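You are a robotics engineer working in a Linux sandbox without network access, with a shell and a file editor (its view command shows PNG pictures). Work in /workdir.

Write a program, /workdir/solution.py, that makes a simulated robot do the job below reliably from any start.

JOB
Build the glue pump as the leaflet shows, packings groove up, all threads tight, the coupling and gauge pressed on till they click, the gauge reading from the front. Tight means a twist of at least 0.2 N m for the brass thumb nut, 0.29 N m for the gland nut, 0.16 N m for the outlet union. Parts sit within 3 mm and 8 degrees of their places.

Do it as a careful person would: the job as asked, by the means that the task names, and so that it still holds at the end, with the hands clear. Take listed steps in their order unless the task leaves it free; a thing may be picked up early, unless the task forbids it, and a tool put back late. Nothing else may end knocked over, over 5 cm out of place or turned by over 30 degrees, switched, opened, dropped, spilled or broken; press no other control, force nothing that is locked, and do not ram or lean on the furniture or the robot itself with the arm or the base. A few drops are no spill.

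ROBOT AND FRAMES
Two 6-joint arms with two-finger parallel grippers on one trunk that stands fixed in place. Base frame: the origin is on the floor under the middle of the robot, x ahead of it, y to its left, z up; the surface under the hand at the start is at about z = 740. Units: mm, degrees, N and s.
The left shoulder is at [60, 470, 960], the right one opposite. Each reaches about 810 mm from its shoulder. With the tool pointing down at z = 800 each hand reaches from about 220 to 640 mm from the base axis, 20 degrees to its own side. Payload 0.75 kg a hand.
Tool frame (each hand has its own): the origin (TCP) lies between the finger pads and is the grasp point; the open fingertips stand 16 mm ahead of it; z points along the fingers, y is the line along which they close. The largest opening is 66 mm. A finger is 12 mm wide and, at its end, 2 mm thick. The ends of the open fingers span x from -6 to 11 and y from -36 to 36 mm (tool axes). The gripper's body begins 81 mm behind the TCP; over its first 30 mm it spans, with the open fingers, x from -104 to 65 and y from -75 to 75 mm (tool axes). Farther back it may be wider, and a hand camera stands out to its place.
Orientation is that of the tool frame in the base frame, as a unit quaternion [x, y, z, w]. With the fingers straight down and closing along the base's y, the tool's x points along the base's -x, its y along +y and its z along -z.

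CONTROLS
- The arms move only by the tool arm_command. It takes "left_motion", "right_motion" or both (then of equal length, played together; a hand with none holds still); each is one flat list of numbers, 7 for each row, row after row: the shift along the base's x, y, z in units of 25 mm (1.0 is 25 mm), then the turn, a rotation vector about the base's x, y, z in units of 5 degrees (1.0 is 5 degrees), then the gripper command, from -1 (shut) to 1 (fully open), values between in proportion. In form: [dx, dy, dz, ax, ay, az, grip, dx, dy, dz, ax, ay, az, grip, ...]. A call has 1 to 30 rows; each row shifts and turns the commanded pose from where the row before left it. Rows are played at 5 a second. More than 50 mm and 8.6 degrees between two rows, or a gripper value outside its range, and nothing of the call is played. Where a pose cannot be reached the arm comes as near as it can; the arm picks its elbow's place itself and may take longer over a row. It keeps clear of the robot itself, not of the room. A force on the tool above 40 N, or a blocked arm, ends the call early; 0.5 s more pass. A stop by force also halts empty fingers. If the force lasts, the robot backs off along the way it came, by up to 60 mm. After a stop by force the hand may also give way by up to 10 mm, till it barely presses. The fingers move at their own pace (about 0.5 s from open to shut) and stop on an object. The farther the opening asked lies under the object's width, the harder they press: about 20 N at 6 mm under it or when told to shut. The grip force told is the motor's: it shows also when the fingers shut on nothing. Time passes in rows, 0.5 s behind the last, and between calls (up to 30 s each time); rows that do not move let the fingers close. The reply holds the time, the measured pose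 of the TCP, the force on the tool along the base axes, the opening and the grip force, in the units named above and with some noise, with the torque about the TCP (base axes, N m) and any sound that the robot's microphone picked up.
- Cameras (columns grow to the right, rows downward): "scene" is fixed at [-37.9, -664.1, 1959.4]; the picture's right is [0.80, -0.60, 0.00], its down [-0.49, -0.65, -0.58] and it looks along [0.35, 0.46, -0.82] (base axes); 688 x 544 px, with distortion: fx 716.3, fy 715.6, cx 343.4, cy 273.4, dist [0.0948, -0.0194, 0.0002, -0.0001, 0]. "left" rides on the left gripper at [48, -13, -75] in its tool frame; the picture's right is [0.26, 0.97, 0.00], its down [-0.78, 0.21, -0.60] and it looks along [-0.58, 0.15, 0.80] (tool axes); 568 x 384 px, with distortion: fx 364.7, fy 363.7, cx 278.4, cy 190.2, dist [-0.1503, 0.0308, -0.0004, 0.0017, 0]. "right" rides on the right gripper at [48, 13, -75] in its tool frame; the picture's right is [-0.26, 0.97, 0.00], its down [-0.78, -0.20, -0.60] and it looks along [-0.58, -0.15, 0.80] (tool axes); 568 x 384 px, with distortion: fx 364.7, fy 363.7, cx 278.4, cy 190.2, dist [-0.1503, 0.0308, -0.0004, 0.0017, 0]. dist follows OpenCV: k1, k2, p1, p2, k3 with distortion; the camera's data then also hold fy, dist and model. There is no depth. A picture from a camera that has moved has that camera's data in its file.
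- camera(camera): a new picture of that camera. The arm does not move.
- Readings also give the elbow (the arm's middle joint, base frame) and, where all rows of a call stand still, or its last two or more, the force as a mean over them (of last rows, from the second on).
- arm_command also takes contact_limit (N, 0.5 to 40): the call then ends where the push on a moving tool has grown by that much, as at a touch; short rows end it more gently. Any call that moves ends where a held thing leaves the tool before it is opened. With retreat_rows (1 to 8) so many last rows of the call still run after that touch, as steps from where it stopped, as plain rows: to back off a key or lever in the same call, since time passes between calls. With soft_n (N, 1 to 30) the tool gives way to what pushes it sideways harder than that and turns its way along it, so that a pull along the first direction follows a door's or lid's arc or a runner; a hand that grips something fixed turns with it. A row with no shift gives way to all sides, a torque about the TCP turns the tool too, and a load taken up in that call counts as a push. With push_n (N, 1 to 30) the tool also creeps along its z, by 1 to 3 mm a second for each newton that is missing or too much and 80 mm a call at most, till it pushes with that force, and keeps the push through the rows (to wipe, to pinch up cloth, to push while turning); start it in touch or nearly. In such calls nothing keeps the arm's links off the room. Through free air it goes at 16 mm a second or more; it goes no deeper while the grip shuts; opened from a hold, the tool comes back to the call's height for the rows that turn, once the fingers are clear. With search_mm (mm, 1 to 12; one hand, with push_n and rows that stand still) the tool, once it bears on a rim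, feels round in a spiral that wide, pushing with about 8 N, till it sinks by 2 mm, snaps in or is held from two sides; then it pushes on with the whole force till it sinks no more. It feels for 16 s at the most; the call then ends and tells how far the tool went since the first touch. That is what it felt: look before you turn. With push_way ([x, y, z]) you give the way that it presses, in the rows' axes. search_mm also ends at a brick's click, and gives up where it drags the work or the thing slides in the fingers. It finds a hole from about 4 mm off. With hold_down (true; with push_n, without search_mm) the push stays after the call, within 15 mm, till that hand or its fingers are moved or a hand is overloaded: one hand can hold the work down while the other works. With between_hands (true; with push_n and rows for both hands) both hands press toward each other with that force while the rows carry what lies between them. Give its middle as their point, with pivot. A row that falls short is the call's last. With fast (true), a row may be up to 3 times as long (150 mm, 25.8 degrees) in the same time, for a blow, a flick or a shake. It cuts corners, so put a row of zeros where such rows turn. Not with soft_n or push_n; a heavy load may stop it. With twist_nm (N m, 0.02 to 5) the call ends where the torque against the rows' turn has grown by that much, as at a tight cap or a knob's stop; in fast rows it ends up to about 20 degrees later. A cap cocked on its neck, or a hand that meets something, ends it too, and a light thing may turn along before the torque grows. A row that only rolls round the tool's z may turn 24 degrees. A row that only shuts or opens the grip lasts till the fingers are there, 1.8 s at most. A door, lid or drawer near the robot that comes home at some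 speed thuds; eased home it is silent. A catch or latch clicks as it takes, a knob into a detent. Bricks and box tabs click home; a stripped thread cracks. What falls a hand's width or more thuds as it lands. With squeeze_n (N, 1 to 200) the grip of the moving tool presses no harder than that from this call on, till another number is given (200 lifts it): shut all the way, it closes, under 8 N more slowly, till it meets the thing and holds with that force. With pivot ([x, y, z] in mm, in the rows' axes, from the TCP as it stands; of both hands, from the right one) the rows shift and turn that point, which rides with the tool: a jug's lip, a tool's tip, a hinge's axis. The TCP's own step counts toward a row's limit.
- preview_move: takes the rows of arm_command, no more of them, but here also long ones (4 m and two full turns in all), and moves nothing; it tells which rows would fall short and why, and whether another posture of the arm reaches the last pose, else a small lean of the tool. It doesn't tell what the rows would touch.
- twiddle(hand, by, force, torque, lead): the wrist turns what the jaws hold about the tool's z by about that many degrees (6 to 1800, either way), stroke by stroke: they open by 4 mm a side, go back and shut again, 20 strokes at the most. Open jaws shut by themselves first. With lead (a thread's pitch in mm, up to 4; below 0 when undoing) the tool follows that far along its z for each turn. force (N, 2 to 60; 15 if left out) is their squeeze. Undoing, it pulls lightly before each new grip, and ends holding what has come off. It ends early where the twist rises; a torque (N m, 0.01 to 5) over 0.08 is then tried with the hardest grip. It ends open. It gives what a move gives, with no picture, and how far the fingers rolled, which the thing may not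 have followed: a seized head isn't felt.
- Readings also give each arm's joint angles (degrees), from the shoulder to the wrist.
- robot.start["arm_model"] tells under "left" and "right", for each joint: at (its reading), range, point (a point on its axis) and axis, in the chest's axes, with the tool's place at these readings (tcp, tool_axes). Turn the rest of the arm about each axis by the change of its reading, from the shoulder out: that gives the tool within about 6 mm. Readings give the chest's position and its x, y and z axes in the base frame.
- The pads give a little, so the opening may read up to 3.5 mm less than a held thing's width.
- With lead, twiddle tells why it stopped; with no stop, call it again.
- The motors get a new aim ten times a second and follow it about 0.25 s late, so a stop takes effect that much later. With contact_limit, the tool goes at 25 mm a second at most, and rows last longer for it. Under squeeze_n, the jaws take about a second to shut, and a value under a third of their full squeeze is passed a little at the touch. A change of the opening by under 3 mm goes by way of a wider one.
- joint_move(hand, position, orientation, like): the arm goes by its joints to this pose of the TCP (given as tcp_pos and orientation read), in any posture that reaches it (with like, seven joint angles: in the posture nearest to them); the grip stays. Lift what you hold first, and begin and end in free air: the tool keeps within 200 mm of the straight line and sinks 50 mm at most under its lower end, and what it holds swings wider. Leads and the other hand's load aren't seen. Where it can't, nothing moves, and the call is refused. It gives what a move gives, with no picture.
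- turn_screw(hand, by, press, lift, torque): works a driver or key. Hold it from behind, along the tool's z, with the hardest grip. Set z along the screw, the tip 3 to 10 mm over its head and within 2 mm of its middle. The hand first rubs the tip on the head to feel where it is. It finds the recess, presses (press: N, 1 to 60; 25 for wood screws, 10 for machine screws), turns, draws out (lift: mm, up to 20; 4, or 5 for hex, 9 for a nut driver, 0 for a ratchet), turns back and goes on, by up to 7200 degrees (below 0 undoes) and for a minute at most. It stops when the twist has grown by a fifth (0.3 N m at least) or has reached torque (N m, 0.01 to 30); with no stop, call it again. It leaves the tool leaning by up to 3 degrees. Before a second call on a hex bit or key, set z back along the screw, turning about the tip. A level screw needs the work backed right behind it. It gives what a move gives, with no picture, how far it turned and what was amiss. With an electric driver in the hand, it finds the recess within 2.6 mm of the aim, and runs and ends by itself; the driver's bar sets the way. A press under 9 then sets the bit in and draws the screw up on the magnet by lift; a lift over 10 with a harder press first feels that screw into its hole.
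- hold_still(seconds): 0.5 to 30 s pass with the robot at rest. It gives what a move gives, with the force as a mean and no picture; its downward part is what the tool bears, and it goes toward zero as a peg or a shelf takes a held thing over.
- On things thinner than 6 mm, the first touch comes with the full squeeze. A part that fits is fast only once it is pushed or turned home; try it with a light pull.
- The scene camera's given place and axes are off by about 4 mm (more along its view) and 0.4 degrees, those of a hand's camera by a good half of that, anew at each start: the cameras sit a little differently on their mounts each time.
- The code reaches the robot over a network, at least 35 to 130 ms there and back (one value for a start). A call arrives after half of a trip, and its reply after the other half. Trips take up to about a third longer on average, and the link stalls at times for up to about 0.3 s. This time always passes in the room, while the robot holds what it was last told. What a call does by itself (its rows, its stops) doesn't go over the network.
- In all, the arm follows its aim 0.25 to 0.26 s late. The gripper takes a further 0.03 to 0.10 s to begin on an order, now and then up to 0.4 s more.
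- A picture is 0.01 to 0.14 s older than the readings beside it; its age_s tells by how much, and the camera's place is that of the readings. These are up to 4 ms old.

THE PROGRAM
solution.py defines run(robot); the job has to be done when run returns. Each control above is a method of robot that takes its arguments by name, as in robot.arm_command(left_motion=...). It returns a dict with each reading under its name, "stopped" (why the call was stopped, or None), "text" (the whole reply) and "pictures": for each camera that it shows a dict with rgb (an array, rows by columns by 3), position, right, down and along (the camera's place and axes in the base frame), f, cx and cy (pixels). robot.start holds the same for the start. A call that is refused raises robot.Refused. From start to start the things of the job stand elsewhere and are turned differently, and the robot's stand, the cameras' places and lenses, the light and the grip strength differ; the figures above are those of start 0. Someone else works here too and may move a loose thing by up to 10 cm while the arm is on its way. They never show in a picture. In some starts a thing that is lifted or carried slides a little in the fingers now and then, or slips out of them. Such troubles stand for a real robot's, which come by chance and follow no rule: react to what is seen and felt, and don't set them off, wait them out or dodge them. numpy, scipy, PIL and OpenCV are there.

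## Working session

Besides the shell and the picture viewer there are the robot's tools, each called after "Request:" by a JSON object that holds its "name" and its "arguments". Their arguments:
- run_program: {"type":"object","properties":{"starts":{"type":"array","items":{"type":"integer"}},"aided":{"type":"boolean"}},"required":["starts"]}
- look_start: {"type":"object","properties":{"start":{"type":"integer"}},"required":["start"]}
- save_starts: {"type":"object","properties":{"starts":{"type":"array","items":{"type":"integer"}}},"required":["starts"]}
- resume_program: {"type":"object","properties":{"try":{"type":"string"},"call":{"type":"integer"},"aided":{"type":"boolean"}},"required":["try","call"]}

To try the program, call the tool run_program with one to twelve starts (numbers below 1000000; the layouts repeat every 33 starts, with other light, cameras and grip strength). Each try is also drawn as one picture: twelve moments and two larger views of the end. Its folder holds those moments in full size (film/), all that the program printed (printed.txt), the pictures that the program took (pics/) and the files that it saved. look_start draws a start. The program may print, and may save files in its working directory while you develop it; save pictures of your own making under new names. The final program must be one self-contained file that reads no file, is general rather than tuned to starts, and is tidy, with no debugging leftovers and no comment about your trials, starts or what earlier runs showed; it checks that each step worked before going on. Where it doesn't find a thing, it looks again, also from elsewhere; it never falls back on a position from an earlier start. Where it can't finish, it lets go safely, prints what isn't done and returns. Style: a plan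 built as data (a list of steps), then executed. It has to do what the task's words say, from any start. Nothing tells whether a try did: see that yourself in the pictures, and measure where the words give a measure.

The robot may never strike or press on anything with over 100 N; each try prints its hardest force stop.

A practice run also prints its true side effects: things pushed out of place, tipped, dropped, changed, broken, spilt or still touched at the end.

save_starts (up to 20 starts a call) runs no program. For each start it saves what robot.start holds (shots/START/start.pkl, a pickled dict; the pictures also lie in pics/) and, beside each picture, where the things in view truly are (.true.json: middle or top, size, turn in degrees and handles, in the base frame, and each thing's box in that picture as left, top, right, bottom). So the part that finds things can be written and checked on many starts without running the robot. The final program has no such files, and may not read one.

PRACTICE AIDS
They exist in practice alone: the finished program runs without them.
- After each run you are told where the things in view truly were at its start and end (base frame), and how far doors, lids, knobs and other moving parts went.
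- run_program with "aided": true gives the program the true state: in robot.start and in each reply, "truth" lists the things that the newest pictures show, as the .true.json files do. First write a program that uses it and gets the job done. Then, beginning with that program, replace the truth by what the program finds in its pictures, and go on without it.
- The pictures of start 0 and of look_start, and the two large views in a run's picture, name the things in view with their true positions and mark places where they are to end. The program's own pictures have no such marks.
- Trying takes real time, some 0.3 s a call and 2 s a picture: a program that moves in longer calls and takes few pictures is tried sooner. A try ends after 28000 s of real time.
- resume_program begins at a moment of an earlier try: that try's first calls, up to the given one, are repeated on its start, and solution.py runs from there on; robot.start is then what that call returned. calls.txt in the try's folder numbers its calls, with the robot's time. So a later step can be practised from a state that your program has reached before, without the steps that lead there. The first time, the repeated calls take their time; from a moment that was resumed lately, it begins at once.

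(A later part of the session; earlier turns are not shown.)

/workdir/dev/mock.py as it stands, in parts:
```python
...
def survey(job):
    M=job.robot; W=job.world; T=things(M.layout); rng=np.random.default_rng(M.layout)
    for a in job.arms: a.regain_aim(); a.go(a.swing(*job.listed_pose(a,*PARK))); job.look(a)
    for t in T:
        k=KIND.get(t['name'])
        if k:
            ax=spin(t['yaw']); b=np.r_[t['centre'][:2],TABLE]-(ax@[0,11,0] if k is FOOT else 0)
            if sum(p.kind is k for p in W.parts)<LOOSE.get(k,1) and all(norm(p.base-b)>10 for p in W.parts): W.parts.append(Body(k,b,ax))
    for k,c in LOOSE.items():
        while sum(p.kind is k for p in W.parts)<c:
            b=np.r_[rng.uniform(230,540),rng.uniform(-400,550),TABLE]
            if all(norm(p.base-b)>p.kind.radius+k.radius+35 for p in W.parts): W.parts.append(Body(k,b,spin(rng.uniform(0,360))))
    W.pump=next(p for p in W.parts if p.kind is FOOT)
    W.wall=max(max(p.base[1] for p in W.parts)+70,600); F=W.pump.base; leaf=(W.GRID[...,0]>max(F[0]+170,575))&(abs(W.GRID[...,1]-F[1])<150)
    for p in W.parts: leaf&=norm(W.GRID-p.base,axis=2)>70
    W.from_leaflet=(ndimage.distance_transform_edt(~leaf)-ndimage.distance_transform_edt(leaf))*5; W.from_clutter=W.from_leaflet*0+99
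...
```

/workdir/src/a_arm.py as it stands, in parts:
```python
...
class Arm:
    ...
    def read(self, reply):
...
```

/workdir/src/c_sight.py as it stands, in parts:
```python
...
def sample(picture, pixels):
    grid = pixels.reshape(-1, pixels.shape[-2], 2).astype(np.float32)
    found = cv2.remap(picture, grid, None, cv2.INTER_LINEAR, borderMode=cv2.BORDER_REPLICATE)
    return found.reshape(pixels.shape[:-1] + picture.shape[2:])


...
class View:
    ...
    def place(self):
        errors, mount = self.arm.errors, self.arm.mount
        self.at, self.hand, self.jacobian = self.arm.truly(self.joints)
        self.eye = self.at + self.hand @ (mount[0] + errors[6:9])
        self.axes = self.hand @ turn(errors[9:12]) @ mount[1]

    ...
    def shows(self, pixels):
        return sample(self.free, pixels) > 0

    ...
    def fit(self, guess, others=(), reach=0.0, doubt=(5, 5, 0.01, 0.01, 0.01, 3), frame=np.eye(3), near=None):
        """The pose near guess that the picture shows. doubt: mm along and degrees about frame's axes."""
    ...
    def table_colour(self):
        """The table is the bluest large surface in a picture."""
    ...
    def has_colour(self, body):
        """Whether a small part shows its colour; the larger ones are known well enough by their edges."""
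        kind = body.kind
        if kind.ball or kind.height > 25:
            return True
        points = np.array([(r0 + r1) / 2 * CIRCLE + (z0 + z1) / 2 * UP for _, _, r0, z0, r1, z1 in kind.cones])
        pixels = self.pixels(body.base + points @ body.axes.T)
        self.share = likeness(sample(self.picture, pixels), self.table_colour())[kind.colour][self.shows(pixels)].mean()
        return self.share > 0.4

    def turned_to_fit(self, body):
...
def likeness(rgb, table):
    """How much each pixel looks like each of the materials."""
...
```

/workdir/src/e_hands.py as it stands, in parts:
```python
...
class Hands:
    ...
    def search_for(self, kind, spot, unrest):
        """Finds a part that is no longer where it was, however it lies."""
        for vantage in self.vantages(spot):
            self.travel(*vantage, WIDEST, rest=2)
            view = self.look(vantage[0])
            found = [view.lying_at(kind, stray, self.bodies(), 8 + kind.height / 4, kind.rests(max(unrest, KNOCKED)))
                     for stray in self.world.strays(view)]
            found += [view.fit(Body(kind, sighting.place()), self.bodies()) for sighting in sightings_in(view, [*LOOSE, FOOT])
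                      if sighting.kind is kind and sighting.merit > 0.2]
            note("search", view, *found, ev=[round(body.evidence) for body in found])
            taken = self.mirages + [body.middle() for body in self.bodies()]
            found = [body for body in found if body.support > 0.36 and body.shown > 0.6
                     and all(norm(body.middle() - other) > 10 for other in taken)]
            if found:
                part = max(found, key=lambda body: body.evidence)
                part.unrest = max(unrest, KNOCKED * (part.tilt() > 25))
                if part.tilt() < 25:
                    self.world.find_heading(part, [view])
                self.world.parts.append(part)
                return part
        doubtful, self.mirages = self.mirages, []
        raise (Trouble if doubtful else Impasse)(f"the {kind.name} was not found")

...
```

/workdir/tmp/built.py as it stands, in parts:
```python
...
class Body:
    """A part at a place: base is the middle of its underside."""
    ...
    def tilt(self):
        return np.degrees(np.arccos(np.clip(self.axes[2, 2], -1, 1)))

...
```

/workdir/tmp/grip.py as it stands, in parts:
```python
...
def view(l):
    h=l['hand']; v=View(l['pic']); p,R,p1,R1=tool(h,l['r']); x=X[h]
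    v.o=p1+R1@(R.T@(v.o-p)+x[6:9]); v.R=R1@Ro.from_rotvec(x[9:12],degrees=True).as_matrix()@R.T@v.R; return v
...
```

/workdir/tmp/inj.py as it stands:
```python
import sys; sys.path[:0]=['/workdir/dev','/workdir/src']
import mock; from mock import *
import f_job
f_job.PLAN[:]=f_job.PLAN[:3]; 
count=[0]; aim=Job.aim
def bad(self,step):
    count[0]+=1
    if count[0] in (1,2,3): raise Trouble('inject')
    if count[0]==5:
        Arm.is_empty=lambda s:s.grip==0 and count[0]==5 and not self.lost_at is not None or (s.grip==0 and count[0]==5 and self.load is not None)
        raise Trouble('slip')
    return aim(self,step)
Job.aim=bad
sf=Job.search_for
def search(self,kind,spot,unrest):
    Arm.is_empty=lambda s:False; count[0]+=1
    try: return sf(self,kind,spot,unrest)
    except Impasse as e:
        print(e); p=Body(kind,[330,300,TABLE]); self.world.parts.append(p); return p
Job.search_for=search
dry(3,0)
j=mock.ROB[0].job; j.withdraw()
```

View /workdir/tmp/a.jpg

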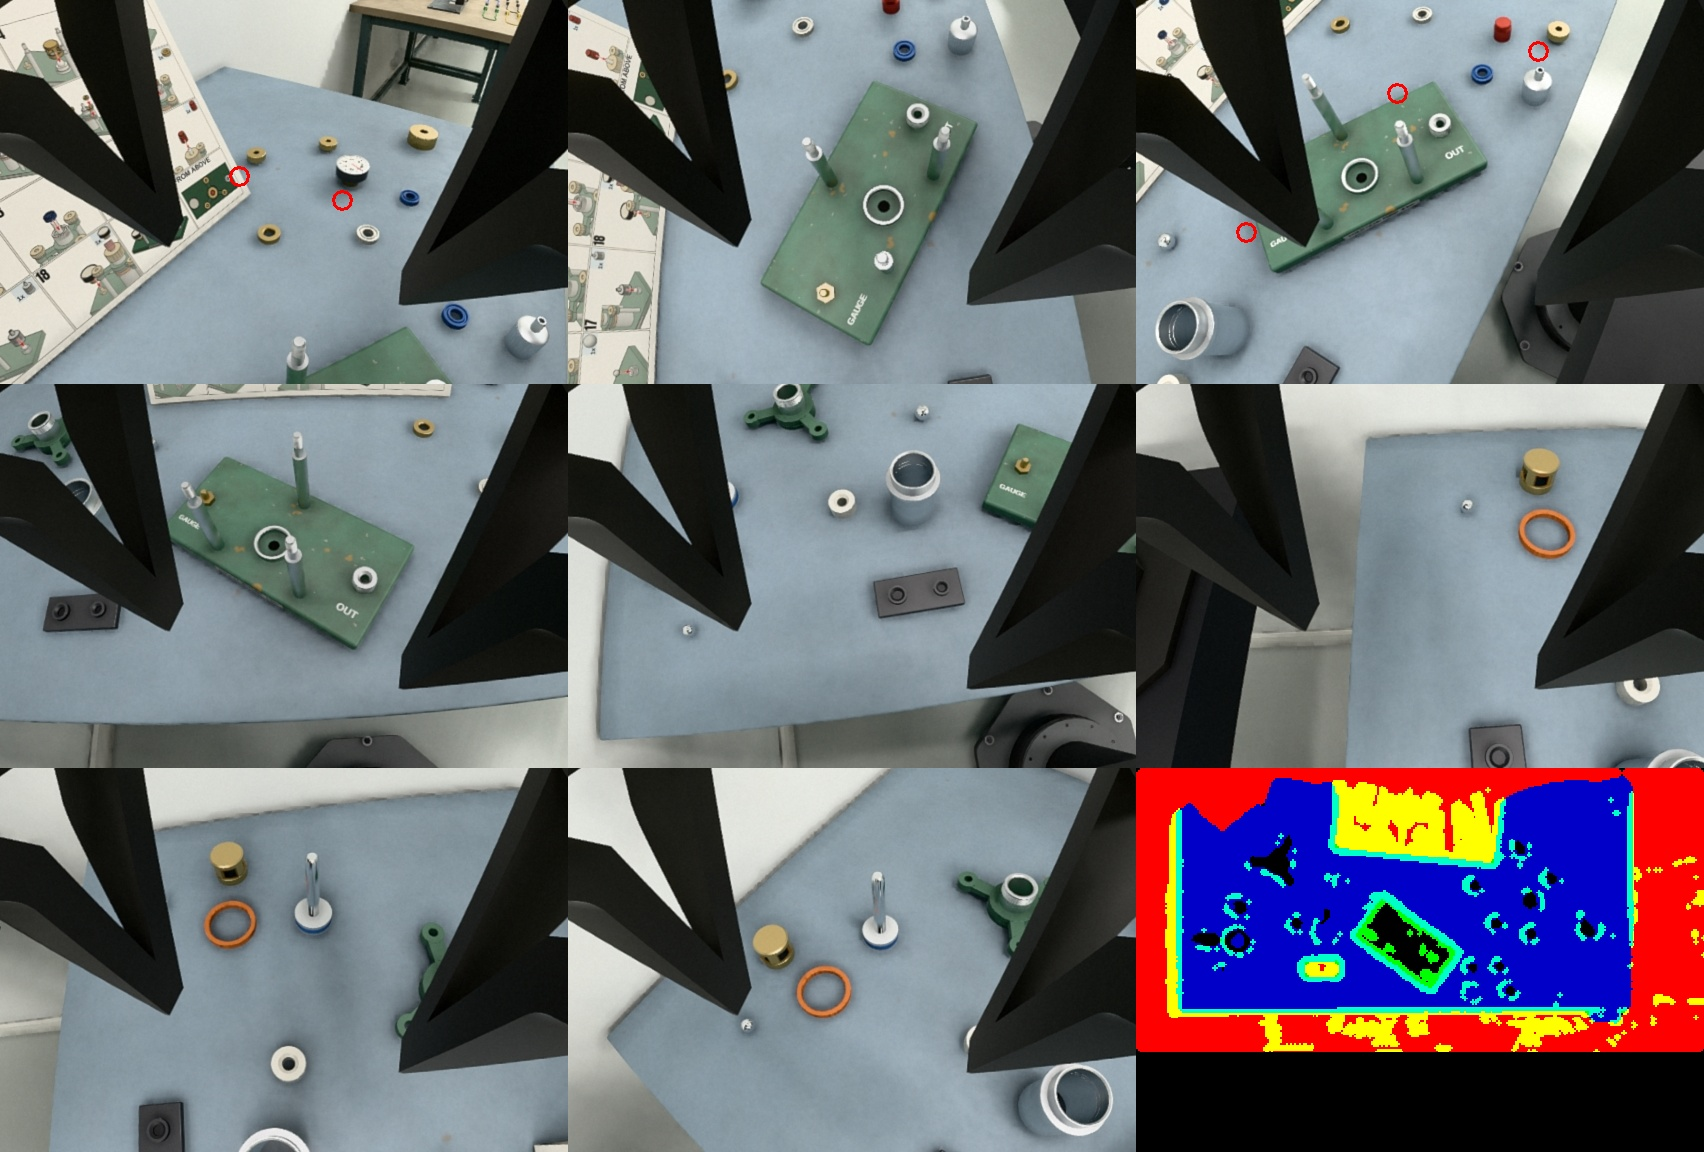

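```bash
cd /workdir; python3 - <<'EOF'
def sub(f,a,b,n=1):
    s=open(f).read(); assert s.count(a)>=1,(f,a); open(f,'w').write(s.replace(a,b))
sub('src/c_sight.py',"""        self.share = likeness(sample(self.picture, pixels), self.table_colour())[kind.colour][self.shows(pixels)].mean()
        return self.share > 0.4
""","""        like, shown = likeness(sample(self.picture, pixels), self.table_colour())[kind.colour], self.shows(pixels)
        return like[shown].sum() > 0.55 * shown.sum()
""")
E='src/e_hands.py'
sub(E,"""            found += [view.fit(Body(kind, sighting.place())""","""            found = [body for body in found if view.has_colour(body)]
            found += [view.fit(Body(kind, sighting.place())""")
sub(E,"""if body.support > 0.36 and body.shown > 0.6
""","""if (body.support > 0.45 or body.evidence > 35) and body.shown > 0.6
""")
sub(E,"part = max(found, key=lambda body: body.evidence)","part = max(found, key=lambda body: body.evidence * (1 + 0.3 * (body.tilt() < 25)))")
EOF
cd tmp/m; sed -i 's/^    W.wall=max/    W.marked=W.bare\n    W.wall=max/' ../../dev/mock.py; OMP_NUM_THREADS=1 timeout 550 python3 ../inj.py 2>&1 | tail; cd ../..; head -3 dev/lab.py; env | grep -i omp
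```

```text
valve seat: inject
valve seat: inject
valve seat: inject
large ball: slip
3 t=148 calls=77 pics=14 cpu=10 | seat l15:46 !inject !inject !inject l8:53 | ball l0:24 !slip l-12:73{hit:5} | cage l-12:43
"""development harness: notes, overlays, checkpoints"""
import sys,pickle,time,builtins,os; sys.path[:0]=['/workdir/dev','/workdir/src']
import numpy as np,cv2
```

Request:
{"name": "run_program", "arguments": {"starts": [2,3,8,12,13,19,27,0,5,24,28,18], "aided": true}}

```text
start 2: the program ran to its end; ended at 534 s after 259 calls; force stops 0; side effects: none; picture: runs/033_start2/film.png
truly, at the start (base frame, mm): pump foot middle [431.0, 133.0, 800.0], turned -126.0 degrees; ceramic valve seat middle [485.0, 421.0, 748.0], turned 154.0 degrees; large steel ball middle [597.0, 304.0, 749.0], turned -24.0 degrees; brass ball cage middle [445.0, 648.0, 757.0], turned 1.0 degrees; pump cylinder middle [469.0, 342.0, 778.0], turned 2.0 degrees; orange gasket middle [441.0, 575.0, 744.0], turned -34.0 degrees; pump piston middle [529.0, 569.0, 790.0], turned 70.0 degrees; top casting middle [645.0, 483.0, 761.0], turned 2.0 degrees; support ring middle [582.0, -49.0, 744.0], turned -179.0 degrees; blue packing middle [367.0, -42.0, 744.0], turned -58.0 degrees; white packing middle [482.0, -104.0, 744.0], turned -36.0 degrees; blue packing middle [454.0, -196.0, 744.0], turned -96.0 degrees; small steel ball middle [365.0, 613.0, 747.0], turned -159.0 degrees; brass thumb nut middle [306.0, -139.0, 747.0], turned -81.0 degrees; brass thumb nut middle [598.0, -253.0, 747.0], turned 112.0 degrees; brass thumb nut middle [676.0, -171.0, 747.0], turned 142.0 degrees
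truly, at the end (base frame, mm): pump foot middle [431.0, 133.0, 800.0], turned -126.0 degrees; ceramic valve seat middle [368.0, 468.0, 748.0], turned 167.0 degrees; large steel ball middle [597.0, 304.0, 749.0], turned -24.0 degrees; brass ball cage middle [445.0, 648.0, 757.0], turned 1.0 degrees; pump cylinder middle [469.0, 342.0, 778.0], turned 2.0 degrees; orange gasket middle [441.0, 575.0, 744.0], turned -34.0 degrees; pump piston middle [529.0, 569.0, 790.0], turned 70.0 degrees; top casting middle [645.0, 483.0, 761.0], turned 2.0 degrees; support ring middle [582.0, -49.0, 744.0], turned -179.0 degrees; blue packing middle [367.0, -42.0, 744.0], turned -58.0 degrees; white packing middle [482.0, -104.0, 744.0], turned -36.0 degrees; blue packing middle [454.0, -196.0, 744.0], turned -96.0 degrees; small steel ball middle [365.0, 613.0, 747.0], turned -159.0 degrees; brass thumb nut middle [306.0, -139.0, 747.0], turned -81.0 degrees; brass thumb nut middle [598.0, -253.0, 747.0], turned 112.0 degrees; brass thumb nut middle [676.0, -171.0, 747.0], turned 142.0 degrees
valve seat: it did not go on
valve seat: it did not go on
valve seat: it did not go on
valve seat: it did not go on
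valve seat: it did not go on
valve seat: it did not go on
valve seat: it did not go on
valve seat: it did not go on
valve seat: it did not go on
Stopping: 9 attempts at the valve seat failed. Not done: valve seat, large ball, ball cage, cylinder, gasket, piston, top casting, thumb nut, thumb nut, thumb nut, support ring, blue packing, white packing, blue packing, gland nut, coupling, small ball, outlet union, gauge

start 3: the program ran to its end; ended at 1166 s after 671 calls; force stops 0; side effects: none; picture: runs/033_start3/film.png
truly, at the start (base frame, mm): pump foot middle [444.0, 59.0, 800.0], turned -73.0 degrees; ceramic valve seat middle [278.0, 416.0, 748.0], turned -147.0 degrees; large steel ball middle [392.0, 298.0, 749.0], turned 85.0 degrees; brass ball cage middle [385.0, 542.0, 757.0], turned 109.0 degrees; pump cylinder middle [253.0, 64.0, 778.0], turned 81.0 degrees; orange gasket middle [277.0, 156.0, 744.0], turned 37.0 degrees; pump piston middle [341.0, 446.0, 790.0], turned 174.0 degrees; top casting middle [500.0, 300.0, 761.0], turned -50.0 degrees; support ring middle [308.0, -29.0, 744.0], turned 67.0 degrees; blue packing middle [325.0, -185.0, 744.0], turned 15.0 degrees; white packing middle [377.0, -260.0, 744.0], turned -89.0 degrees; blue packing middle [332.0, -241.0, 744.0], turned -101.0 degrees; brass thumb nut middle [538.0, -106.0, 747.0], turned 95.0 degrees; brass thumb nut middle [409.0, -370.0, 747.0], turned 103.0 degrees; brass thumb nut middle [288.0, -384.0, 747.0], turned 165.0 degrees; gland nut middle [455.0, -125.0, 751.0], turned 75.0 degrees
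truly, at the end (base frame, mm): pump foot middle [444.0, 59.0, 800.0], turned -73.0 degrees; pump cylinder middle [431.0, 55.0, 798.0], turned 91.0 degrees; orange gasket middle [431.0, 56.0, 826.0], turned -51.0 degrees; pump piston middle [431.0, 56.0, 852.0], turned 162.0 degrees; top casting middle [445.0, 60.0, 851.0], turned -73.0 degrees; support ring middle [308.0, -29.0, 744.0], turned 67.0 degrees; blue packing middle [325.0, -185.0, 744.0], turned 15.0 degrees; white packing middle [377.0, -260.0, 744.0], turned -89.0 degrees; blue packing middle [332.0, -241.0, 744.0], turned -101.0 degrees; brass thumb nut middle [487.0, 72.0, 854.0], turned 95.0 degrees; brass thumb nut middle [409.0, -370.0, 747.0], turned 103.0 degrees; brass thumb nut middle [288.0, -384.0, 747.0], turned 165.0 degrees; gland nut middle [455.0, -125.0, 751.0], turned 75.0 degrees; red rod coupling middle [274.0, -183.0, 753.0], turned -148.0 degrees; outlet union middle [530.0, -185.0, 762.0], turned -18.0 degrees; pressure gauge middle [448.0, -221.0, 755.0], turned -113.0 degrees
thumb nut: the left fingers are shut on nothing
thumb nut: the left fingers are shut on nothing
thumb nut: the left fingers are shut on nothing
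thumb nut: the left arm was stopped: stopped in row 13 (left hand): the held thing left the tool; the commanded pose is now the measured one
thumb nut: the left fingers are shut on nothing
thumb nut: the left fingers are shut on nothing
thumb nut: the left fingers are shut on nothing
thumb nut: the left fingers are shut on nothing
thumb nut: the left fingers are shut on nothing
Stopping: 9 attempts at the thumb nut failed. Not done: thumb nut, thumb nut, thumb nut, support ring, blue packing, white packing, blue packing, gland nut, coupling, small ball, outlet union, gauge

start 8: the program ran to its end; ended at 1512 s after 878 calls; force stops 0; side effects: none; picture: runs/033_start8/film.png
truly, at the start (base frame, mm): pump foot middle [463.0, 177.0, 800.0], turned 154.0 degrees; ceramic valve seat middle [594.0, 568.0, 748.0], turned 86.0 degrees; large steel ball middle [430.0, 433.0, 749.0], turned 178.0 degrees; brass ball cage middle [548.0, 625.0, 757.0], turned 52.0 degrees; pump cylinder middle [438.0, 378.0, 778.0], turned -95.0 degrees; orange gasket middle [354.0, 558.0, 744.0], turned -175.0 degrees; pump piston middle [455.0, 510.0, 790.0], turned -50.0 degrees; top casting middle [590.0, 438.0, 761.0], turned -26.0 degrees; support ring middle [613.0, -64.0, 744.0], turned 7.0 degrees; blue packing middle [528.0, 23.0, 744.0], turned -66.0 degrees; white packing middle [385.0, -222.0, 744.0], turned 105.0 degrees; blue packing middle [471.0, -196.0, 744.0], turned -99.0 degrees; brass thumb nut middle [352.0, -123.0, 747.0], turned 169.0 degrees; brass thumb nut middle [287.0, 44.0, 747.0], turned 170.0 degrees; brass thumb nut middle [412.0, 30.0, 747.0], turned -122.0 degrees; gland nut middle [441.0, -387.0, 751.0], turned 119.0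 degrees
truly, at the end (base frame, mm): pump foot middle [462.0, 175.0, 800.0], turned 155.0 degrees; pump cylinder middle [468.0, 186.0, 798.0], turned -54.0 degrees; orange gasket middle [468.0, 186.0, 826.0], turned 103.0 degrees; pump piston middle [468.0, 186.0, 852.0], turned -92.0 degrees; top casting middle [483.0, 187.0, 851.0], turned -85.0 degrees; support ring middle [613.0, -64.0, 744.0], turned 7.0 degrees; blue packing middle [528.0, 23.0, 744.0], turned -66.0 degrees; white packing middle [385.0, -222.0, 744.0], turned 105.0 degrees; small steel ball middle [283.0, 192.0, 747.0], turned 58.0 degrees; brass thumb nut middle [352.0, -123.0, 747.0], turned 169.0 degrees; brass thumb nut middle [287.0, 44.0, 747.0], turned 170.0 degrees; brass thumb nut middle [443.0, 134.0, 854.0], turned -134.0 degrees; gland nut middle [441.0, -387.0, 751.0], turned 119.0 degrees; red rod coupling middle [342.0, -227.0, 753.0], turned -94.0 degrees; outlet union middle [577.0, -215.0, 762.0], turned 91.0 degrees; pressure gauge middle [524.0, -131.0, 755.0], turned -125.0 degrees
cylinder: the left arm was stopped: stopped in row 5 (left hand): the held thing left the tool; the commanded pose is now the measured one
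thumb nut: it did not come tight
thumb nut: the left arm was stopped: stopped in row 6 (left hand): the held thing left the tool; the commanded pose is now the measured one
thumb nut: the left fingers are shut on nothing
thumb nut: the left fingers are shut on nothing
thumb nut: the left fingers are shut on nothing
thumb nut: the left arm was stopped: stopped in row 1 (left hand): the held thing left the tool; the commanded pose is now the measured one
thumb nut: the left fingers are shut on nothing
thumb nut: the left fingers are shut on nothing
thumb nut: the left fingers are shut on nothing
Stopping: 9 attempts at the thumb nut failed. Not done: thumb nut, thumb nut, thumb nut, support ring, blue packing, white packing, blue packing, gland nut, coupling, small ball, outlet union, gauge

start 12: the program ran to its end; ended at 965 s after 586 calls; force stops 0; side effects: none; picture: runs/033_start12/film.png
truly, at the start (base frame, mm): pump foot middle [419.0, 135.0, 800.0], turned -91.0 degrees; ceramic valve seat middle [258.0, 453.0, 748.0], turned -29.0 degrees; large steel ball middle [551.0, 134.0, 749.0], turned -131.0 degrees; brass ball cage middle [330.0, 398.0, 757.0], turned -37.0 degrees; pump cylinder middle [281.0, 188.0, 778.0], turned 135.0 degrees; orange gasket middle [348.0, 538.0, 744.0], turned -69.0 degrees; pump piston middle [568.0, 482.0, 790.0], turned -53.0 degrees; top casting middle [473.0, 339.0, 761.0], turned 171.0 degrees; support ring middle [280.0, -303.0, 744.0], turned -152.0 degrees; blue packing middle [314.0, -145.0, 744.0], turned -96.0 degrees; white packing middle [384.0, -158.0, 744.0], turned 88.0 degrees; blue packing middle [319.0, -89.0, 744.0], turned -107.0 degrees; small steel ball middle [257.0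, 319.0, 747.0], turned -80.0 degrees; brass thumb nut middle [412.0, -37.0, 747.0], turned -15.0 degrees; brass thumb nut middle [443.0, -107.0, 747.0], turned 150.0 degrees; gland nut middle [513.0, -75.0, 751.0], turned 67.0 degrees
truly, at the end (base frame, mm): pump foot middle [420.0, 135.0, 800.0], turned -91.0 degrees; pump cylinder middle [406.0, 135.0, 798.0], turned 142.0 degrees; orange gasket middle [405.0, 135.0, 826.0], turned -141.0 degrees; pump piston middle [406.0, 135.0, 852.0], turned -99.0 degrees; top casting middle [399.0, 123.0, 851.0], turned 149.0 degrees; support ring middle [280.0, -303.0, 744.0], turned -152.0 degrees; blue packing middle [314.0, -145.0, 744.0], turned -96.0 degrees; white packing middle [384.0, -158.0, 744.0], turned 88.0 degrees; small steel ball middle [257.0, 319.0, 747.0], turned -80.0 degrees; brass thumb nut middle [465.0, 134.0, 854.0], turned -7.0 degrees; brass thumb nut middle [443.0, -107.0, 747.0], turned 150.0 degrees; brass thumb nut middle [303.0, 29.0, 747.0], turned 174.0 degrees; gland nut middle [513.0, -75.0, 751.0], turned 67.0 degrees; red rod coupling middle [241.0, -197.0, 753.0], turned -36.0 degrees; outlet union middle [316.0, 115.0, 762.0], turned 176.0 degrees; pressure gauge middle [489.0, -271.0, 755.0], turned -90.0 degrees
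thumb nut: it did not go on
thumb nut: the left fingers are shut on nothing
thumb nut: the left fingers are shut on nothing
thumb nut: the left fingers are shut on nothing
thumb nut: the left fingers are shut on nothing
thumb nut: the left fingers are shut on nothing
thumb nut: the left fingers are shut on nothing
thumb nut: the left fingers are shut on nothing
thumb nut: the left fingers are shut on nothing
Stopping: 9 attempts at the thumb nut failed. Not done: thumb nut, thumb nut, thumb nut, support ring, blue packing, white packing, blue packing, gland nut, coupling, small ball, outlet union, gauge

start 13: the program ran to its end; ended at 1371 s after 797 calls; force stops 0; side effects: none; picture: runs/033_start13/film.png
truly, at the start (base frame, mm): pump foot middle [420.0, 113.0, 800.0], turned -102.0 degrees; ceramic valve seat middle [502.0, 471.0, 748.0], turned -142.0 degrees; large steel ball middle [325.0, 475.0, 749.0], turned -64.0 degrees; brass ball cage middle [451.0, 568.0, 757.0], turned 62.0 degrees; pump cylinder middle [228.0, 8.0, 778.0], turned 0.0 degrees; orange gasket middle [264.0, 498.0, 744.0], turned -176.0 degrees; pump piston middle [437.0, 297.0, 790.0], turned -141.0 degrees; top casting middle [651.0, 403.0, 761.0], turned -126.0 degrees; support ring middle [519.0, -332.0, 744.0], turned 72.0 degrees; blue packing middle [366.0, -137.0, 744.0], turned -89.0 degrees; white packing middle [385.0, -312.0, 744.0], turned -124.0 degrees; blue packing middle [321.0, -239.0, 744.0], turned -56.0 degrees; small steel ball middle [348.0, 383.0, 747.0], turned 170.0 degrees; brass thumb nut middle [396.0, -65.0, 747.0], turned -91.0 degrees; brass thumb nut middle [295.0, -107.0, 747.0], turned -103.0 degrees; brass thumb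 nut middle [502.0, -277.0, 747.0], turned 15.0 degrees
truly, at the end (base frame, mm): pump foot middle [420.0, 114.0, 800.0], turned -102.0 degrees; pump cylinder middle [408.0, 116.0, 798.0], turned -24.0 degrees; orange gasket middle [408.0, 117.0, 826.0], turned 92.0 degrees; pump piston middle [407.0, 116.0, 852.0], turned -160.0 degrees; top casting middle [422.0, 113.0, 851.0], turned -103.0 degrees; support ring middle [519.0, -332.0, 744.0], turned 72.0 degrees; blue packing middle [366.0, -137.0, 744.0], turned -89.0 degrees; white packing middle [385.0, -312.0, 744.0], turned -124.0 degrees; blue packing middle [321.0, -239.0, 744.0], turned -56.0 degrees; small steel ball middle [348.0, 383.0, 747.0], turned 170.0 degrees; brass thumb nut middle [464.0, 104.0, 854.0], turned -33.0 degrees; brass thumb nut middle [390.0, 172.0, 854.0], turned -76.0 degrees; brass thumb nut middle [607.0, -273.0, 747.0], turned -164.0 degrees; gland nut middle [425.0, -156.0, 751.0], turned -165.0 degrees; red rod coupling middle [213.0, -290.0, 753.0], turned 25.0 degrees; outlet union middle [216.0, -208.0, 762.0], turned -143.0 degrees
gasket: it did not go over the rim
thumb nut: the left fingers are shut on nothing
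thumb nut: the left arm was stopped: stopped in row 6 (left hand): the held thing left the tool; the commanded pose is now the measured one
thumb nut: the left arm was stopped: stopped in row 1 (left hand): the held thing left the tool; the commanded pose is now the measured one
thumb nut: the left arm was stopped: stopped in row 11 (left hand): the held thing left the tool; the commanded pose is now the measured one
thumb nut: the left arm was stopped: stopped in row 9 (left hand): the held thing left the tool; the commanded pose is now the measured one
thumb nut: the left arm was stopped: stopped in row 9 (left hand): the held thing left the tool; the commanded pose is now the measured one
thumb nut: its place is not to be seen
thumb nut: its place is not to be seen
thumb nut: its place is not to be seen
thumb nut: its place is not to be seen
thumb nut: it did not go on
thumb nut: its place is not to be seen
thumb nut: its place is not to be seen
thumb nut: its place is not to be seen
thumb nut: its place is not to be seen
Stopping: 9 attempts at the thumb nut failed. Not done: thumb nut, support ring, blue packing, white packing, blue packing, gland nut, coupling, small ball, outlet union, gauge

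start 19: the program ran to its end; ended at 1607 s after 895 calls; force stops 0; side effects: none; picture: runs/033_start19/film.png
truly, at the start (base frame, mm): pump foot middle [397.0, 100.0, 800.0], turned -91.0 degrees; ceramic valve seat middle [217.0, 198.0, 748.0], turned -48.0 degrees; large steel ball middle [413.0, 657.0, 749.0], turned -103.0 degrees; brass ball cage middle [277.0, 220.0, 757.0], turned 3.0 degrees; pump cylinder middle [348.0, 336.0, 778.0], turned -75.0 degrees; orange gasket middle [452.0, 314.0, 744.0], turned 13.0 degrees; pump piston middle [291.0, 506.0, 790.0], turned 47.0 degrees; top casting middle [507.0, 471.0, 761.0], turned 124.0 degrees; support ring middle [539.0, -250.0, 744.0], turned -77.0 degrees; blue packing middle [403.0, -132.0, 744.0], turned -72.0 degrees; white packing middle [277.0, -245.0, 744.0], turned -116.0 degrees; blue packing middle [341.0, -83.0, 744.0], turned -111.0 degrees; small steel ball middle [490.0, 175.0, 747.0], turned 104.0 degrees; brass thumb nut middle [247.0, -18.0, 747.0], turned -84.0 degrees; brass thumb nut middle [241.0, -141.0, 747.0], turned 16.0 degrees; brass thumb nut middle [297.0, -32.0, 747.0], turned 164.0 degrees
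truly, at the end (base frame, mm): pump foot middle [397.0, 101.0, 800.0], turned -91.0 degrees; pump cylinder middle [383.0, 101.0, 798.0], turned -98.0 degrees; orange gasket middle [383.0, 101.0, 826.0], turned -4.0 degrees; pump piston middle [383.0, 100.0, 852.0], turned -4.0 degrees; top casting middle [377.0, 114.0, 851.0], turned 28.0 degrees; support ring middle [539.0, -250.0, 744.0], turned -77.0 degrees; blue packing middle [403.0, -132.0, 744.0], turned -72.0 degrees; white packing middle [277.0, -245.0, 744.0], turned -116.0 degrees; blue packing middle [341.0, -83.0, 744.0], turned -111.0 degrees; brass thumb nut middle [356.0, 152.0, 854.0], turned -17.0 degrees; gland nut middle [472.0, -102.0, 751.0], turned -66.0 degrees; red rod coupling middle [208.0, -257.0, 753.0], turned -64.0 degrees; pressure gauge middle [466.0, -198.0, 755.0], turned 4.0 degrees; ball holder middle [267.0, 355.0, 746.0], turned -90.0 degrees
piston: it did not go right down
thumb nut: the left arm was stopped: stopped in row 4 (left hand): the held thing left the tool; the commanded pose is now the measured one
thumb nut: it did not come tight
thumb nut: the left arm was stopped: stopped in row 11 (left hand): the held thing left the tool; the commanded pose is now the measured one
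thumb nut: the left fingers are shut on nothing
thumb nut: it is not in its place
Stopping: the thumb nut was not found. Not done: thumb nut, support ring, blue packing, white packing, blue packing, gland nut, coupling, small ball, outlet union, gauge

start 27: the program ran to its end; ended at 1808 s after 1006 calls; force stops 0; side effects: none; picture: runs/033_start27/film.png
truly, at the start (base frame, mm): pump foot middle [373.0, 111.0, 800.0], turned -91.0 degrees; ceramic valve seat middle [337.0, 287.0, 748.0], turned 47.0 degrees; large steel ball middle [342.0, 580.0, 749.0], turned 180.0 degrees; brass ball cage middle [219.0, 450.0, 757.0], turned -104.0 degrees; pump cylinder middle [493.0, 53.0, 778.0], turned 93.0 degrees; orange gasket middle [566.0, 468.0, 744.0], turned 9.0 degrees; pump piston middle [366.0, 417.0, 790.0], turned -65.0 degrees; top casting middle [494.0, 339.0, 761.0], turned -60.0 degrees; support ring middle [531.0, -101.0, 744.0], turned 96.0 degrees; blue packing middle [350.0, -141.0, 744.0], turned -2.0 degrees; white packing middle [385.0, -199.0, 744.0], turned -148.0 degrees; blue packing middle [238.0, -98.0, 744.0], turned -117.0 degrees; small steel ball middle [226.0, 368.0, 755.0], turned 52.0 degrees; brass thumb nut middle [247.0, -46.0, 747.0], turned -133.0 degrees; brass thumb nut middle [235.0, 46.0, 747.0], turned 63.0 degrees; brass thumb nut middle [330.0, -386.0, 747.0], turned 156.0 degrees
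truly, at the end (base frame, mm): pump foot middle [371.0, 112.0, 800.0], turned -92.0 degrees; pump cylinder middle [359.0, 112.0, 798.0], turned 96.0 degrees; pump piston middle [359.0, 113.0, 852.0], turned -108.0 degrees; top casting middle [373.0, 112.0, 851.0], turned -93.0 degrees; support ring middle [358.0, 113.0, 851.0], turned 165.0 degrees; blue packing middle [350.0, -141.0, 744.0], turned -2.0 degrees; white packing middle [385.0, -199.0, 744.0], turned -148.0 degrees; blue packing middle [238.0, -98.0, 744.0], turned -117.0 degrees; small steel ball middle [226.0, 368.0, 755.0], turned 52.0 degrees; brass thumb nut middle [331.0, 164.0, 854.0], turned -82.0 degrees; brass thumb nut middle [416.0, 111.0, 854.0], turned 164.0 degrees; brass thumb nut middle [328.0, 63.0, 854.0], turned -69.0 degrees; gland nut middle [248.0, 192.0, 751.0], turned 16.0 degrees; red rod coupling middle [318.0, -304.0, 753.0], turned -78.0 degrees; outlet union middle [245.0, -186.0, 762.0], turned -123.0 degrees; pressure gauge middle [413.0, -293.0, 755.0], turned -52.0 degrees
valve seat: it did not go on
ball cage: its place is not to be seen
ball cage: its place is not to be seen
ball cage: its place is not to be seen
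gasket: it did not go over the rim
thumb nut: the left fingers are shut on nothing
thumb nut: its place is not to be seen
thumb nut: the left arm was stopped: stopped in row 13 (left hand): the held thing left the tool; the commanded pose is now the measured one
thumb nut: the left arm was stopped: stopped in row 9 (left hand): the held thing left the tool; the commanded pose is now the measured one
thumb nut: the left arm was stopped: stopped in row 11 (left hand): the held thing left the tool; the commanded pose is now the measured one
thumb nut: the left arm was stopped: stopped in row 13 (left hand): the held thing left the tool; the commanded pose is now the measured one
thumb nut: the left fingers are shut on nothing
support ring: it sits too high
support ring: the fingers did not close on the support ring
support ring: the support ring was not found
Stopping: the support ring was not found. Not done: support ring, blue packing, white packing, blue packing, gland nut, coupling, small ball, outlet union, gauge

start 0: the program ran to its end; ended at 1473 s after 811 calls; force stops 0; side effects: none; picture: runs/033_start0/film.png
truly, at the start (base frame, mm): pump foot middle [428.0, 12.0, 800.0], turned 23.0 degrees; ceramic valve seat middle [567.0, 199.0, 748.0], turned 9.0 degrees; large steel ball middle [553.0, 151.0, 749.0], turned -56.0 degrees; brass ball cage middle [337.0, 386.0, 757.0], turned -148.0 degrees; pump cylinder middle [493.0, 243.0, 778.0], turned 50.0 degrees; orange gasket middle [502.0, 483.0, 744.0], turned -143.0 degrees; pump piston middle [466.0, 368.0, 790.0], turned 157.0 degrees; top casting middle [653.0, 418.0, 761.0], turned -122.0 degrees; support ring middle [632.0, -246.0, 744.0], turned 74.0 degrees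; blue packing middle [416.0, -179.0, 744.0], turned 115.0 degrees; white packing middle [364.0, -339.0, 744.0], turned -74.0 degrees; blue packing middle [533.0, -244.0, 744.0], turned -68.0 degrees; small steel ball middle [429.0, 270.0, 747.0], turned 73.0 degrees; brass thumb nut middle [533.0, -144.0, 747.0], turned -81.0 degrees; brass thumb nut middle [343.0, -168.0, 747.0], turned -141.0 degrees; brass thumb nut middle [601.0, -442.0, 747.0], turned -83.0 degrees
truly, at the end (base frame, mm): pump foot middle [428.0, 11.0, 800.0], turned 23.0 degrees; pump cylinder middle [433.0, 0.0, 798.0], turned 27.0 degrees; orange gasket middle [433.0, -1.0, 826.0], turned 21.0 degrees; pump piston middle [433.0, 0.0, 852.0], turned 96.0 degrees; top casting middle [424.0, -12.0, 851.0], turned 143.0 degrees; support ring middle [632.0, -246.0, 744.0], turned 74.0 degrees; blue packing middle [416.0, -179.0, 744.0], turned 115.0 degrees; white packing middle [364.0, -339.0, 744.0], turned -74.0 degrees; blue packing middle [533.0, -244.0, 744.0], turned -68.0 degrees; small steel ball middle [429.0, 270.0, 747.0], turned 73.0 degrees; brass thumb nut middle [398.0, -47.0, 854.0], turned -81.0 degrees; brass thumb nut middle [411.0, 53.0, 854.0], turned 58.0 degrees; brass thumb nut middle [601.0, -442.0, 747.0], turned -83.0 degrees; gland nut middle [308.0, -265.0, 751.0], turned 67.0 degrees; red rod coupling middle [485.0, -272.0, 753.0], turned -31.0 degrees; outlet union middle [697.0, -264.0, 762.0], turned -86.0 degrees
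thumb nut: the left fingers are shut on nothing
thumb nut: the right fingers are shut on nothing
thumb nut: the right arm was stopped: stopped in row 11 (right hand): the held thing left the tool; the commanded pose is now the measured one
thumb nut: the right arm was stopped: stopped in row 4 (right hand): the held thing left the tool; the commanded pose is now the measured one
thumb nut: the right fingers are shut on nothing
thumb nut: the right fingers are shut on nothing
thumb nut: the right fingers are shut on nothing
thumb nut: the right fingers are shut on nothing
thumb nut: the right fingers are shut on nothing
thumb nut: the right arm was stopped: stopped in row 4 (right hand): the held thing left the tool; the commanded pose is now the measured one
Stopping: 9 attempts at the thumb nut failed. Not done: thumb nut, thumb nut, support ring, blue packing, white packing, blue packing, gland nut, coupling, small ball, outlet union, gauge

start 5: the program ran to its end; ended at 416 s after 212 calls; force stops 7, the hardest at 47 N; side effects: none; picture: runs/033_start5/film.png
truly, at the start (base frame, mm): pump foot middle [564.0, 12.0, 800.0], turned -87.0 degrees; large steel ball middle [667.0, 86.0, 749.0], turned 57.0 degrees; brass ball cage middle [646.0, 414.0, 757.0], turned -163.0 degrees; pump cylinder middle [476.0, 552.0, 778.0], turned 73.0 degrees; orange gasket middle [439.0, 130.0, 744.0], turned 111.0 degrees; pump piston middle [446.0, 342.0, 790.0], turned 94.0 degrees; top casting middle [631.0, 234.0, 761.0], turned -3.0 degrees; support ring middle [422.0, 43.0, 744.0], turned 162.0 degrees; blue packing middle [537.0, -171.0, 744.0], turned -120.0 degrees; white packing middle [604.0, -263.0, 744.0], turned -8.0 degrees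; blue packing middle [554.0, -278.0, 744.0], turned -63.0 degrees; small steel ball middle [403.0, -67.0, 747.0], turned -18.0 degrees; brass thumb nut middle [675.0, -128.0, 747.0], turned -173.0 degrees; brass thumb nut middle [411.0, -110.0, 747.0], turned 88.0 degrees; brass thumb nut middle [598.0, -410.0, 747.0], turned -157.0 degrees; gland nut middle [424.0, -246.0, 751.0], turned 134.0 degrees
truly, at the end (base frame, mm): pump foot middle [569.0, 8.0, 800.0], turned -87.0 degrees; ceramic valve seat middle [474.0, 447.0, 748.0], turned -38.0 degrees; large steel ball middle [667.0, 86.0, 749.0], turned 57.0 degrees; brass ball cage middle [646.0, 414.0, 757.0], turned -163.0 degrees; pump cylinder middle [476.0, 552.0, 778.0], turned 73.0 degrees; pump piston middle [446.0, 342.0, 790.0], turned 94.0 degrees; top casting middle [631.0, 234.0, 761.0], turned -3.0 degrees; blue packing middle [537.0, -171.0, 744.0], turned -120.0 degrees; white packing middle [604.0, -263.0, 744.0], turned -8.0 degrees; blue packing middle [554.0, -278.0, 744.0], turned -63.0 degrees; small steel ball middle [403.0, -67.0, 747.0], turned -18.0 degrees; brass thumb nut middle [675.0, -128.0, 747.0], turned -173.0 degrees; brass thumb nut middle [411.0, -110.0, 747.0], turned 88.0 degrees; brass thumb nut middle [598.0, -410.0, 747.0], turned -157.0 degrees; gland nut middle [424.0, -246.0, 751.0], turned 134.0 degrees; red rod coupling middle [405.0, -334.0, 753.0], turned 56.0 degrees
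valve seat: it did not go on
valve seat: the left arm was stopped: stopped in row 4 (left hand): the force on the tool passed its limit at 40 N (the readings are from after the stop); the commanded pose is now the measured one
valve seat: it did not go on
valve seat: the left arm was stopped: stopped in row 4 (left hand): the force on the tool passed its limit at 42 N (the readings are from after the stop); the commanded pose is now the measured one
valve seat: the left arm was stopped: stopped in row 3 (left hand): the force on the tool passed its limit at 40 N (the readings are from after the stop); the commanded pose is now the measured one
valve seat: the left arm was stopped: stopped in row 3 (left hand): the force on the tool passed its limit at 40 N (the readings are from after the stop); the commanded pose is now the measured one
valve seat: the left arm was stopped: stopped in row 5 (left hand): the force on the tool passed its limit at 47 N (the readings are from after the stop); the commanded pose is now the measured one
valve seat: the left arm was stopped: stopped in row 3 (left hand): the force on the tool passed its limit at 40 N (the readings are from after the stop); the commanded pose is now the measured one
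valve seat: the left arm was stopped: stopped in row 3 (left hand): the force on the tool passed its limit at 40 N (the readings are from after the stop); the commanded pose is now the measured one
Stopping: 9 attempts at the valve seat failed. Not done: valve seat, large ball, ball cage, cylinder, gasket, piston, top casting, thumb nut, thumb nut, thumb nut, support ring, blue packing, white packing, blue packing, gland nut, coupling, small ball, outlet union, gauge

start 24: the program ran to its end; ended at 1513 s after 946 calls; force stops 0; side effects: none; picture: runs/033_start24/film.png
truly, at the start (base frame, mm): pump foot middle [512.0, 101.0, 800.0], turned -87.0 degrees; ceramic valve seat middle [299.0, 283.0, 748.0], turned 103.0 degrees; large steel ball middle [328.0, 27.0, 749.0], turned 100.0 degrees; brass ball cage middle [316.0, 482.0, 757.0], turned 124.0 degrees; pump cylinder middle [478.0, 320.0, 778.0], turned 160.0 degrees; orange gasket middle [472.0, 448.0, 744.0], turned -59.0 degrees; pump piston middle [310.0, 165.0, 790.0], turned 69.0 degrees; top casting middle [598.0, 344.0, 761.0], turned 91.0 degrees; support ring middle [377.0, -140.0, 744.0], turned 34.0 degrees; blue packing middle [455.0, -213.0, 744.0], turned -94.0 degrees; white packing middle [358.0, -293.0, 744.0], turned -118.0 degrees; blue packing middle [337.0, -224.0, 744.0], turned -60.0 degrees; small steel ball middle [363.0, 174.0, 747.0], turned 171.0 degrees; brass thumb nut middle [332.0, -426.0, 747.0], turned -69.0 degrees; brass thumb nut middle [358.0, 72.0, 747.0], turned 95.0 degrees; brass thumb nut middle [555.0, -120.0, 747.0], turned 168.0 degrees
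truly, at the end (base frame, mm): pump foot middle [513.0, 103.0, 800.0], turned -86.0 degrees; pump cylinder middle [501.0, 102.0, 798.0], turned 148.0 degrees; orange gasket middle [501.0, 103.0, 826.0], turned -132.0 degrees; pump piston middle [501.0, 102.0, 852.0], turned 87.0 degrees; top casting middle [492.0, 115.0, 851.0], turned 34.0 degrees; support ring middle [377.0, -140.0, 744.0], turned 34.0 degrees; blue packing middle [455.0, -213.0, 744.0], turned -94.0 degrees; white packing middle [358.0, -293.0, 744.0], turned -118.0 degrees; blue packing middle [337.0, -224.0, 744.0], turned -60.0 degrees; small steel ball middle [363.0, 174.0, 747.0], turned 171.0 degrees; brass thumb nut middle [332.0, -426.0, 747.0], turned -69.0 degrees; brass thumb nut middle [558.0, 106.0, 854.0], turned 47.0 degrees; brass thumb nut middle [555.0, -120.0, 747.0], turned 168.0 degrees; gland nut middle [457.0, -77.0, 751.0], turned -41.0 degrees; red rod coupling middle [316.0, -360.0, 753.0], turned -142.0 degrees; outlet union middle [411.0, 17.0, 762.0], turned -173.0 degrees
gasket: it did not go over the rim
thumb nut: the left fingers are shut on nothing
thumb nut: the left fingers are shut on nothing
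thumb nut: the left fingers are shut on nothing
thumb nut: the left fingers are shut on nothing
thumb nut: the left fingers are shut on nothing
thumb nut: the left fingers are shut on nothing
thumb nut: the left fingers are shut on nothing
thumb nut: the left fingers are shut on nothing
thumb nut: the left fingers are shut on nothing
Stopping: 9 attempts at the thumb nut failed. Not done: thumb nut, thumb nut, thumb nut, support ring, blue packing, white packing, blue packing, gland nut, coupling, small ball, outlet union, gauge

start 28: the program ran to its end; ended at 1755 s after 929 calls; force stops 0; side effects: none; picture: runs/033_start28/film.png
truly, at the start (base frame, mm): pump foot middle [468.0, 16.0, 800.0], turned -86.0 degrees; ceramic valve seat middle [307.0, 364.0, 748.0], turned -44.0 degrees; large steel ball middle [442.0, 202.0, 749.0], turned 113.0 degrees; brass ball cage middle [416.0, 441.0, 757.0], turned -77.0 degrees; pump cylinder middle [520.0, 202.0, 778.0], turned -47.0 degrees; orange gasket middle [472.0, 293.0, 744.0], turned -61.0 degrees; pump piston middle [336.0, 494.0, 790.0], turned 50.0 degrees; top casting middle [642.0, 357.0, 761.0], turned 5.0 degrees; support ring middle [665.0, -246.0, 744.0], turned -45.0 degrees; blue packing middle [456.0, -163.0, 744.0], turned -98.0 degrees; white packing middle [319.0, -200.0, 744.0], turned -122.0 degrees; blue packing middle [426.0, -249.0, 744.0], turned -98.0 degrees; small steel ball middle [541.0, 376.0, 747.0], turned 7.0 degrees; brass thumb nut middle [298.0, -149.0, 747.0], turned 171.0 degrees; brass thumb nut middle [579.0, 23.0, 747.0], turned 14.0 degrees; brass thumb nut middle [374.0, -144.0, 747.0], turned 135.0 degrees
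truly, at the end (base frame, mm): pump foot middle [469.0, 16.0, 800.0], turned -86.0 degrees; ceramic valve seat middle [456.0, 16.0, 768.0], turned -164.0 degrees; pump cylinder middle [489.0, -33.0, 785.0], turned -134.0 degrees; orange gasket middle [507.0, -57.0, 787.0], turned -143.0 degrees; pump piston middle [621.0, -148.0, 753.0], turned 20.0 degrees; top casting middle [471.0, 16.0, 851.0], turned -86.0 degrees; support ring middle [665.0, -246.0, 744.0], turned -45.0 degrees; blue packing middle [456.0, -163.0, 744.0], turned -98.0 degrees; white packing middle [319.0, -200.0, 744.0], turned -122.0 degrees; blue packing middle [426.0, -249.0, 744.0], turned -98.0 degrees; small steel ball middle [541.0, 376.0, 747.0], turned 7.0 degrees; brass thumb nut middle [298.0, -149.0, 747.0], turned 171.0 degrees; brass thumb nut middle [514.0, 19.0, 854.0], turned -17.0 degrees; brass thumb nut middle [374.0, -144.0, 747.0], turned 135.0 degrees; gland nut middle [330.0, -23.0, 751.0], turned 37.0 degrees; red rod coupling middle [322.0, -266.0, 753.0], turned 164.0 degrees
gasket: it did not go over the rim
piston: it did not go on
top casting: the left arm was stopped: stopped in row 5 (left hand): the held thing left the tool; the commanded pose is now the measured one
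top casting: it did not go right down
top casting: it did not go right down
thumb nut: the left arm was stopped: stopped in row 5 (left hand): the held thing left the tool; the commanded pose is now the measured one
thumb nut: the left fingers are shut on nothing
thumb nut: the left arm was stopped: stopped in row 6 (left hand): the held thing left the tool; the commanded pose is now the measured one
thumb nut: the left arm was stopped: stopped in row 4 (left hand): the held thing left the tool; the commanded pose is now the measured one
thumb nut: the left arm was stopped: stopped in row 6 (left hand): the held thing left the tool; the commanded pose is now the measured one
thumb nut: the left arm was stopped: stopped in row 5 (left hand): the held thing left the tool; the commanded pose is now the measured one
thumb nut: the left arm was stopped: stopped in row 4 (left hand): the held thing left the tool; the commanded pose is now the measured one
thumb nut: the left fingers are shut on nothing
thumb nut: the left arm was stopped: stopped in row 6 (left hand): the held thing left the tool; the commanded pose is now the measured one
Stopping: 9 attempts at the thumb nut failed. Not done: thumb nut, thumb nut, thumb nut, support ring, blue packing, white packing, blue packing, gland nut, coupling, small ball, outlet union, gauge

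start 18: the program ran to its end; ended at 557 s after 268 calls; force stops 0; side effects: none; picture: runs/033_start18/film.png
truly, at the start (base frame, mm): pump foot middle [422.0, 96.0, 800.0], turned 90.0 degrees; ceramic valve seat middle [530.0, 138.0, 748.0], turned 14.0 degrees; large steel ball middle [341.0, 487.0, 749.0], turned -101.0 degrees; brass ball cage middle [338.0, 396.0, 757.0], turned -175.0 degrees; pump cylinder middle [275.0, 159.0, 778.0], turned -91.0 degrees; orange gasket middle [580.0, 513.0, 744.0], turned -79.0 degrees; pump piston middle [261.0, 458.0, 790.0], turned 180.0 degrees; top casting middle [497.0, 368.0, 761.0], turned 163.0 degrees; support ring middle [499.0, -193.0, 744.0], turned 34.0 degrees; blue packing middle [471.0, -132.0, 744.0], turned 28.0 degrees; white packing middle [413.0, -316.0, 744.0], turned -108.0 degrees; blue packing middle [394.0, -93.0, 744.0], turned -52.0 degrees; small steel ball middle [384.0, 271.0, 747.0], turned 78.0 degrees; brass thumb nut middle [309.0, 85.0, 747.0], turned -88.0 degrees; brass thumb nut middle [451.0, -65.0, 747.0], turned 5.0 degrees; brass thumb nut middle [532.0, -102.0, 747.0], turned 125.0 degrees
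truly, at the end (base frame, mm): pump foot middle [422.0, 96.0, 800.0], turned 90.0 degrees; ceramic valve seat middle [415.0, 346.0, 748.0], turned 81.0 degrees; large steel ball middle [341.0, 487.0, 749.0], turned -101.0 degrees; brass ball cage middle [338.0, 396.0, 757.0], turned -175.0 degrees; pump cylinder middle [275.0, 159.0, 778.0], turned -91.0 degrees; orange gasket middle [580.0, 513.0, 744.0], turned -79.0 degrees; pump piston middle [261.0, 458.0, 790.0], turned 180.0 degrees; top casting middle [497.0, 368.0, 761.0], turned 163.0 degrees; support ring middle [499.0, -193.0, 744.0], turned 34.0 degrees; blue packing middle [471.0, -132.0, 744.0], turned 28.0 degrees; white packing middle [413.0, -316.0, 744.0], turned -108.0 degrees; blue packing middle [394.0, -93.0, 744.0], turned -52.0 degrees; small steel ball middle [384.0, 271.0, 747.0], turned 78.0 degrees; brass thumb nut middle [309.0, 85.0, 747.0], turned -88.0 degrees; brass thumb nut middle [451.0, -65.0, 747.0], turned 5.0 degrees; brass thumb nut middle [532.0, -102.0, 747.0], turned 125.0 degrees
valve seat: the left arm was stopped: stopped in row 4 (left hand): the held thing left the tool; the commanded pose is now the measured one
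valve seat: it did not go on
valve seat: it did not go on
valve seat: it did not go on
valve seat: it did not go on
valve seat: it did not go on
valve seat: it did not go on
valve seat: it did not go on
valve seat: it did not go on
Stopping: 9 attempts at the valve seat failed. Not done: valve seat, large ball, ball cage, cylinder, gasket, piston, top casting, thumb nut, thumb nut, thumb nut, support ring, blue packing, white packing, blue packing, gland nut, coupling, small ball, outlet union, gauge
```

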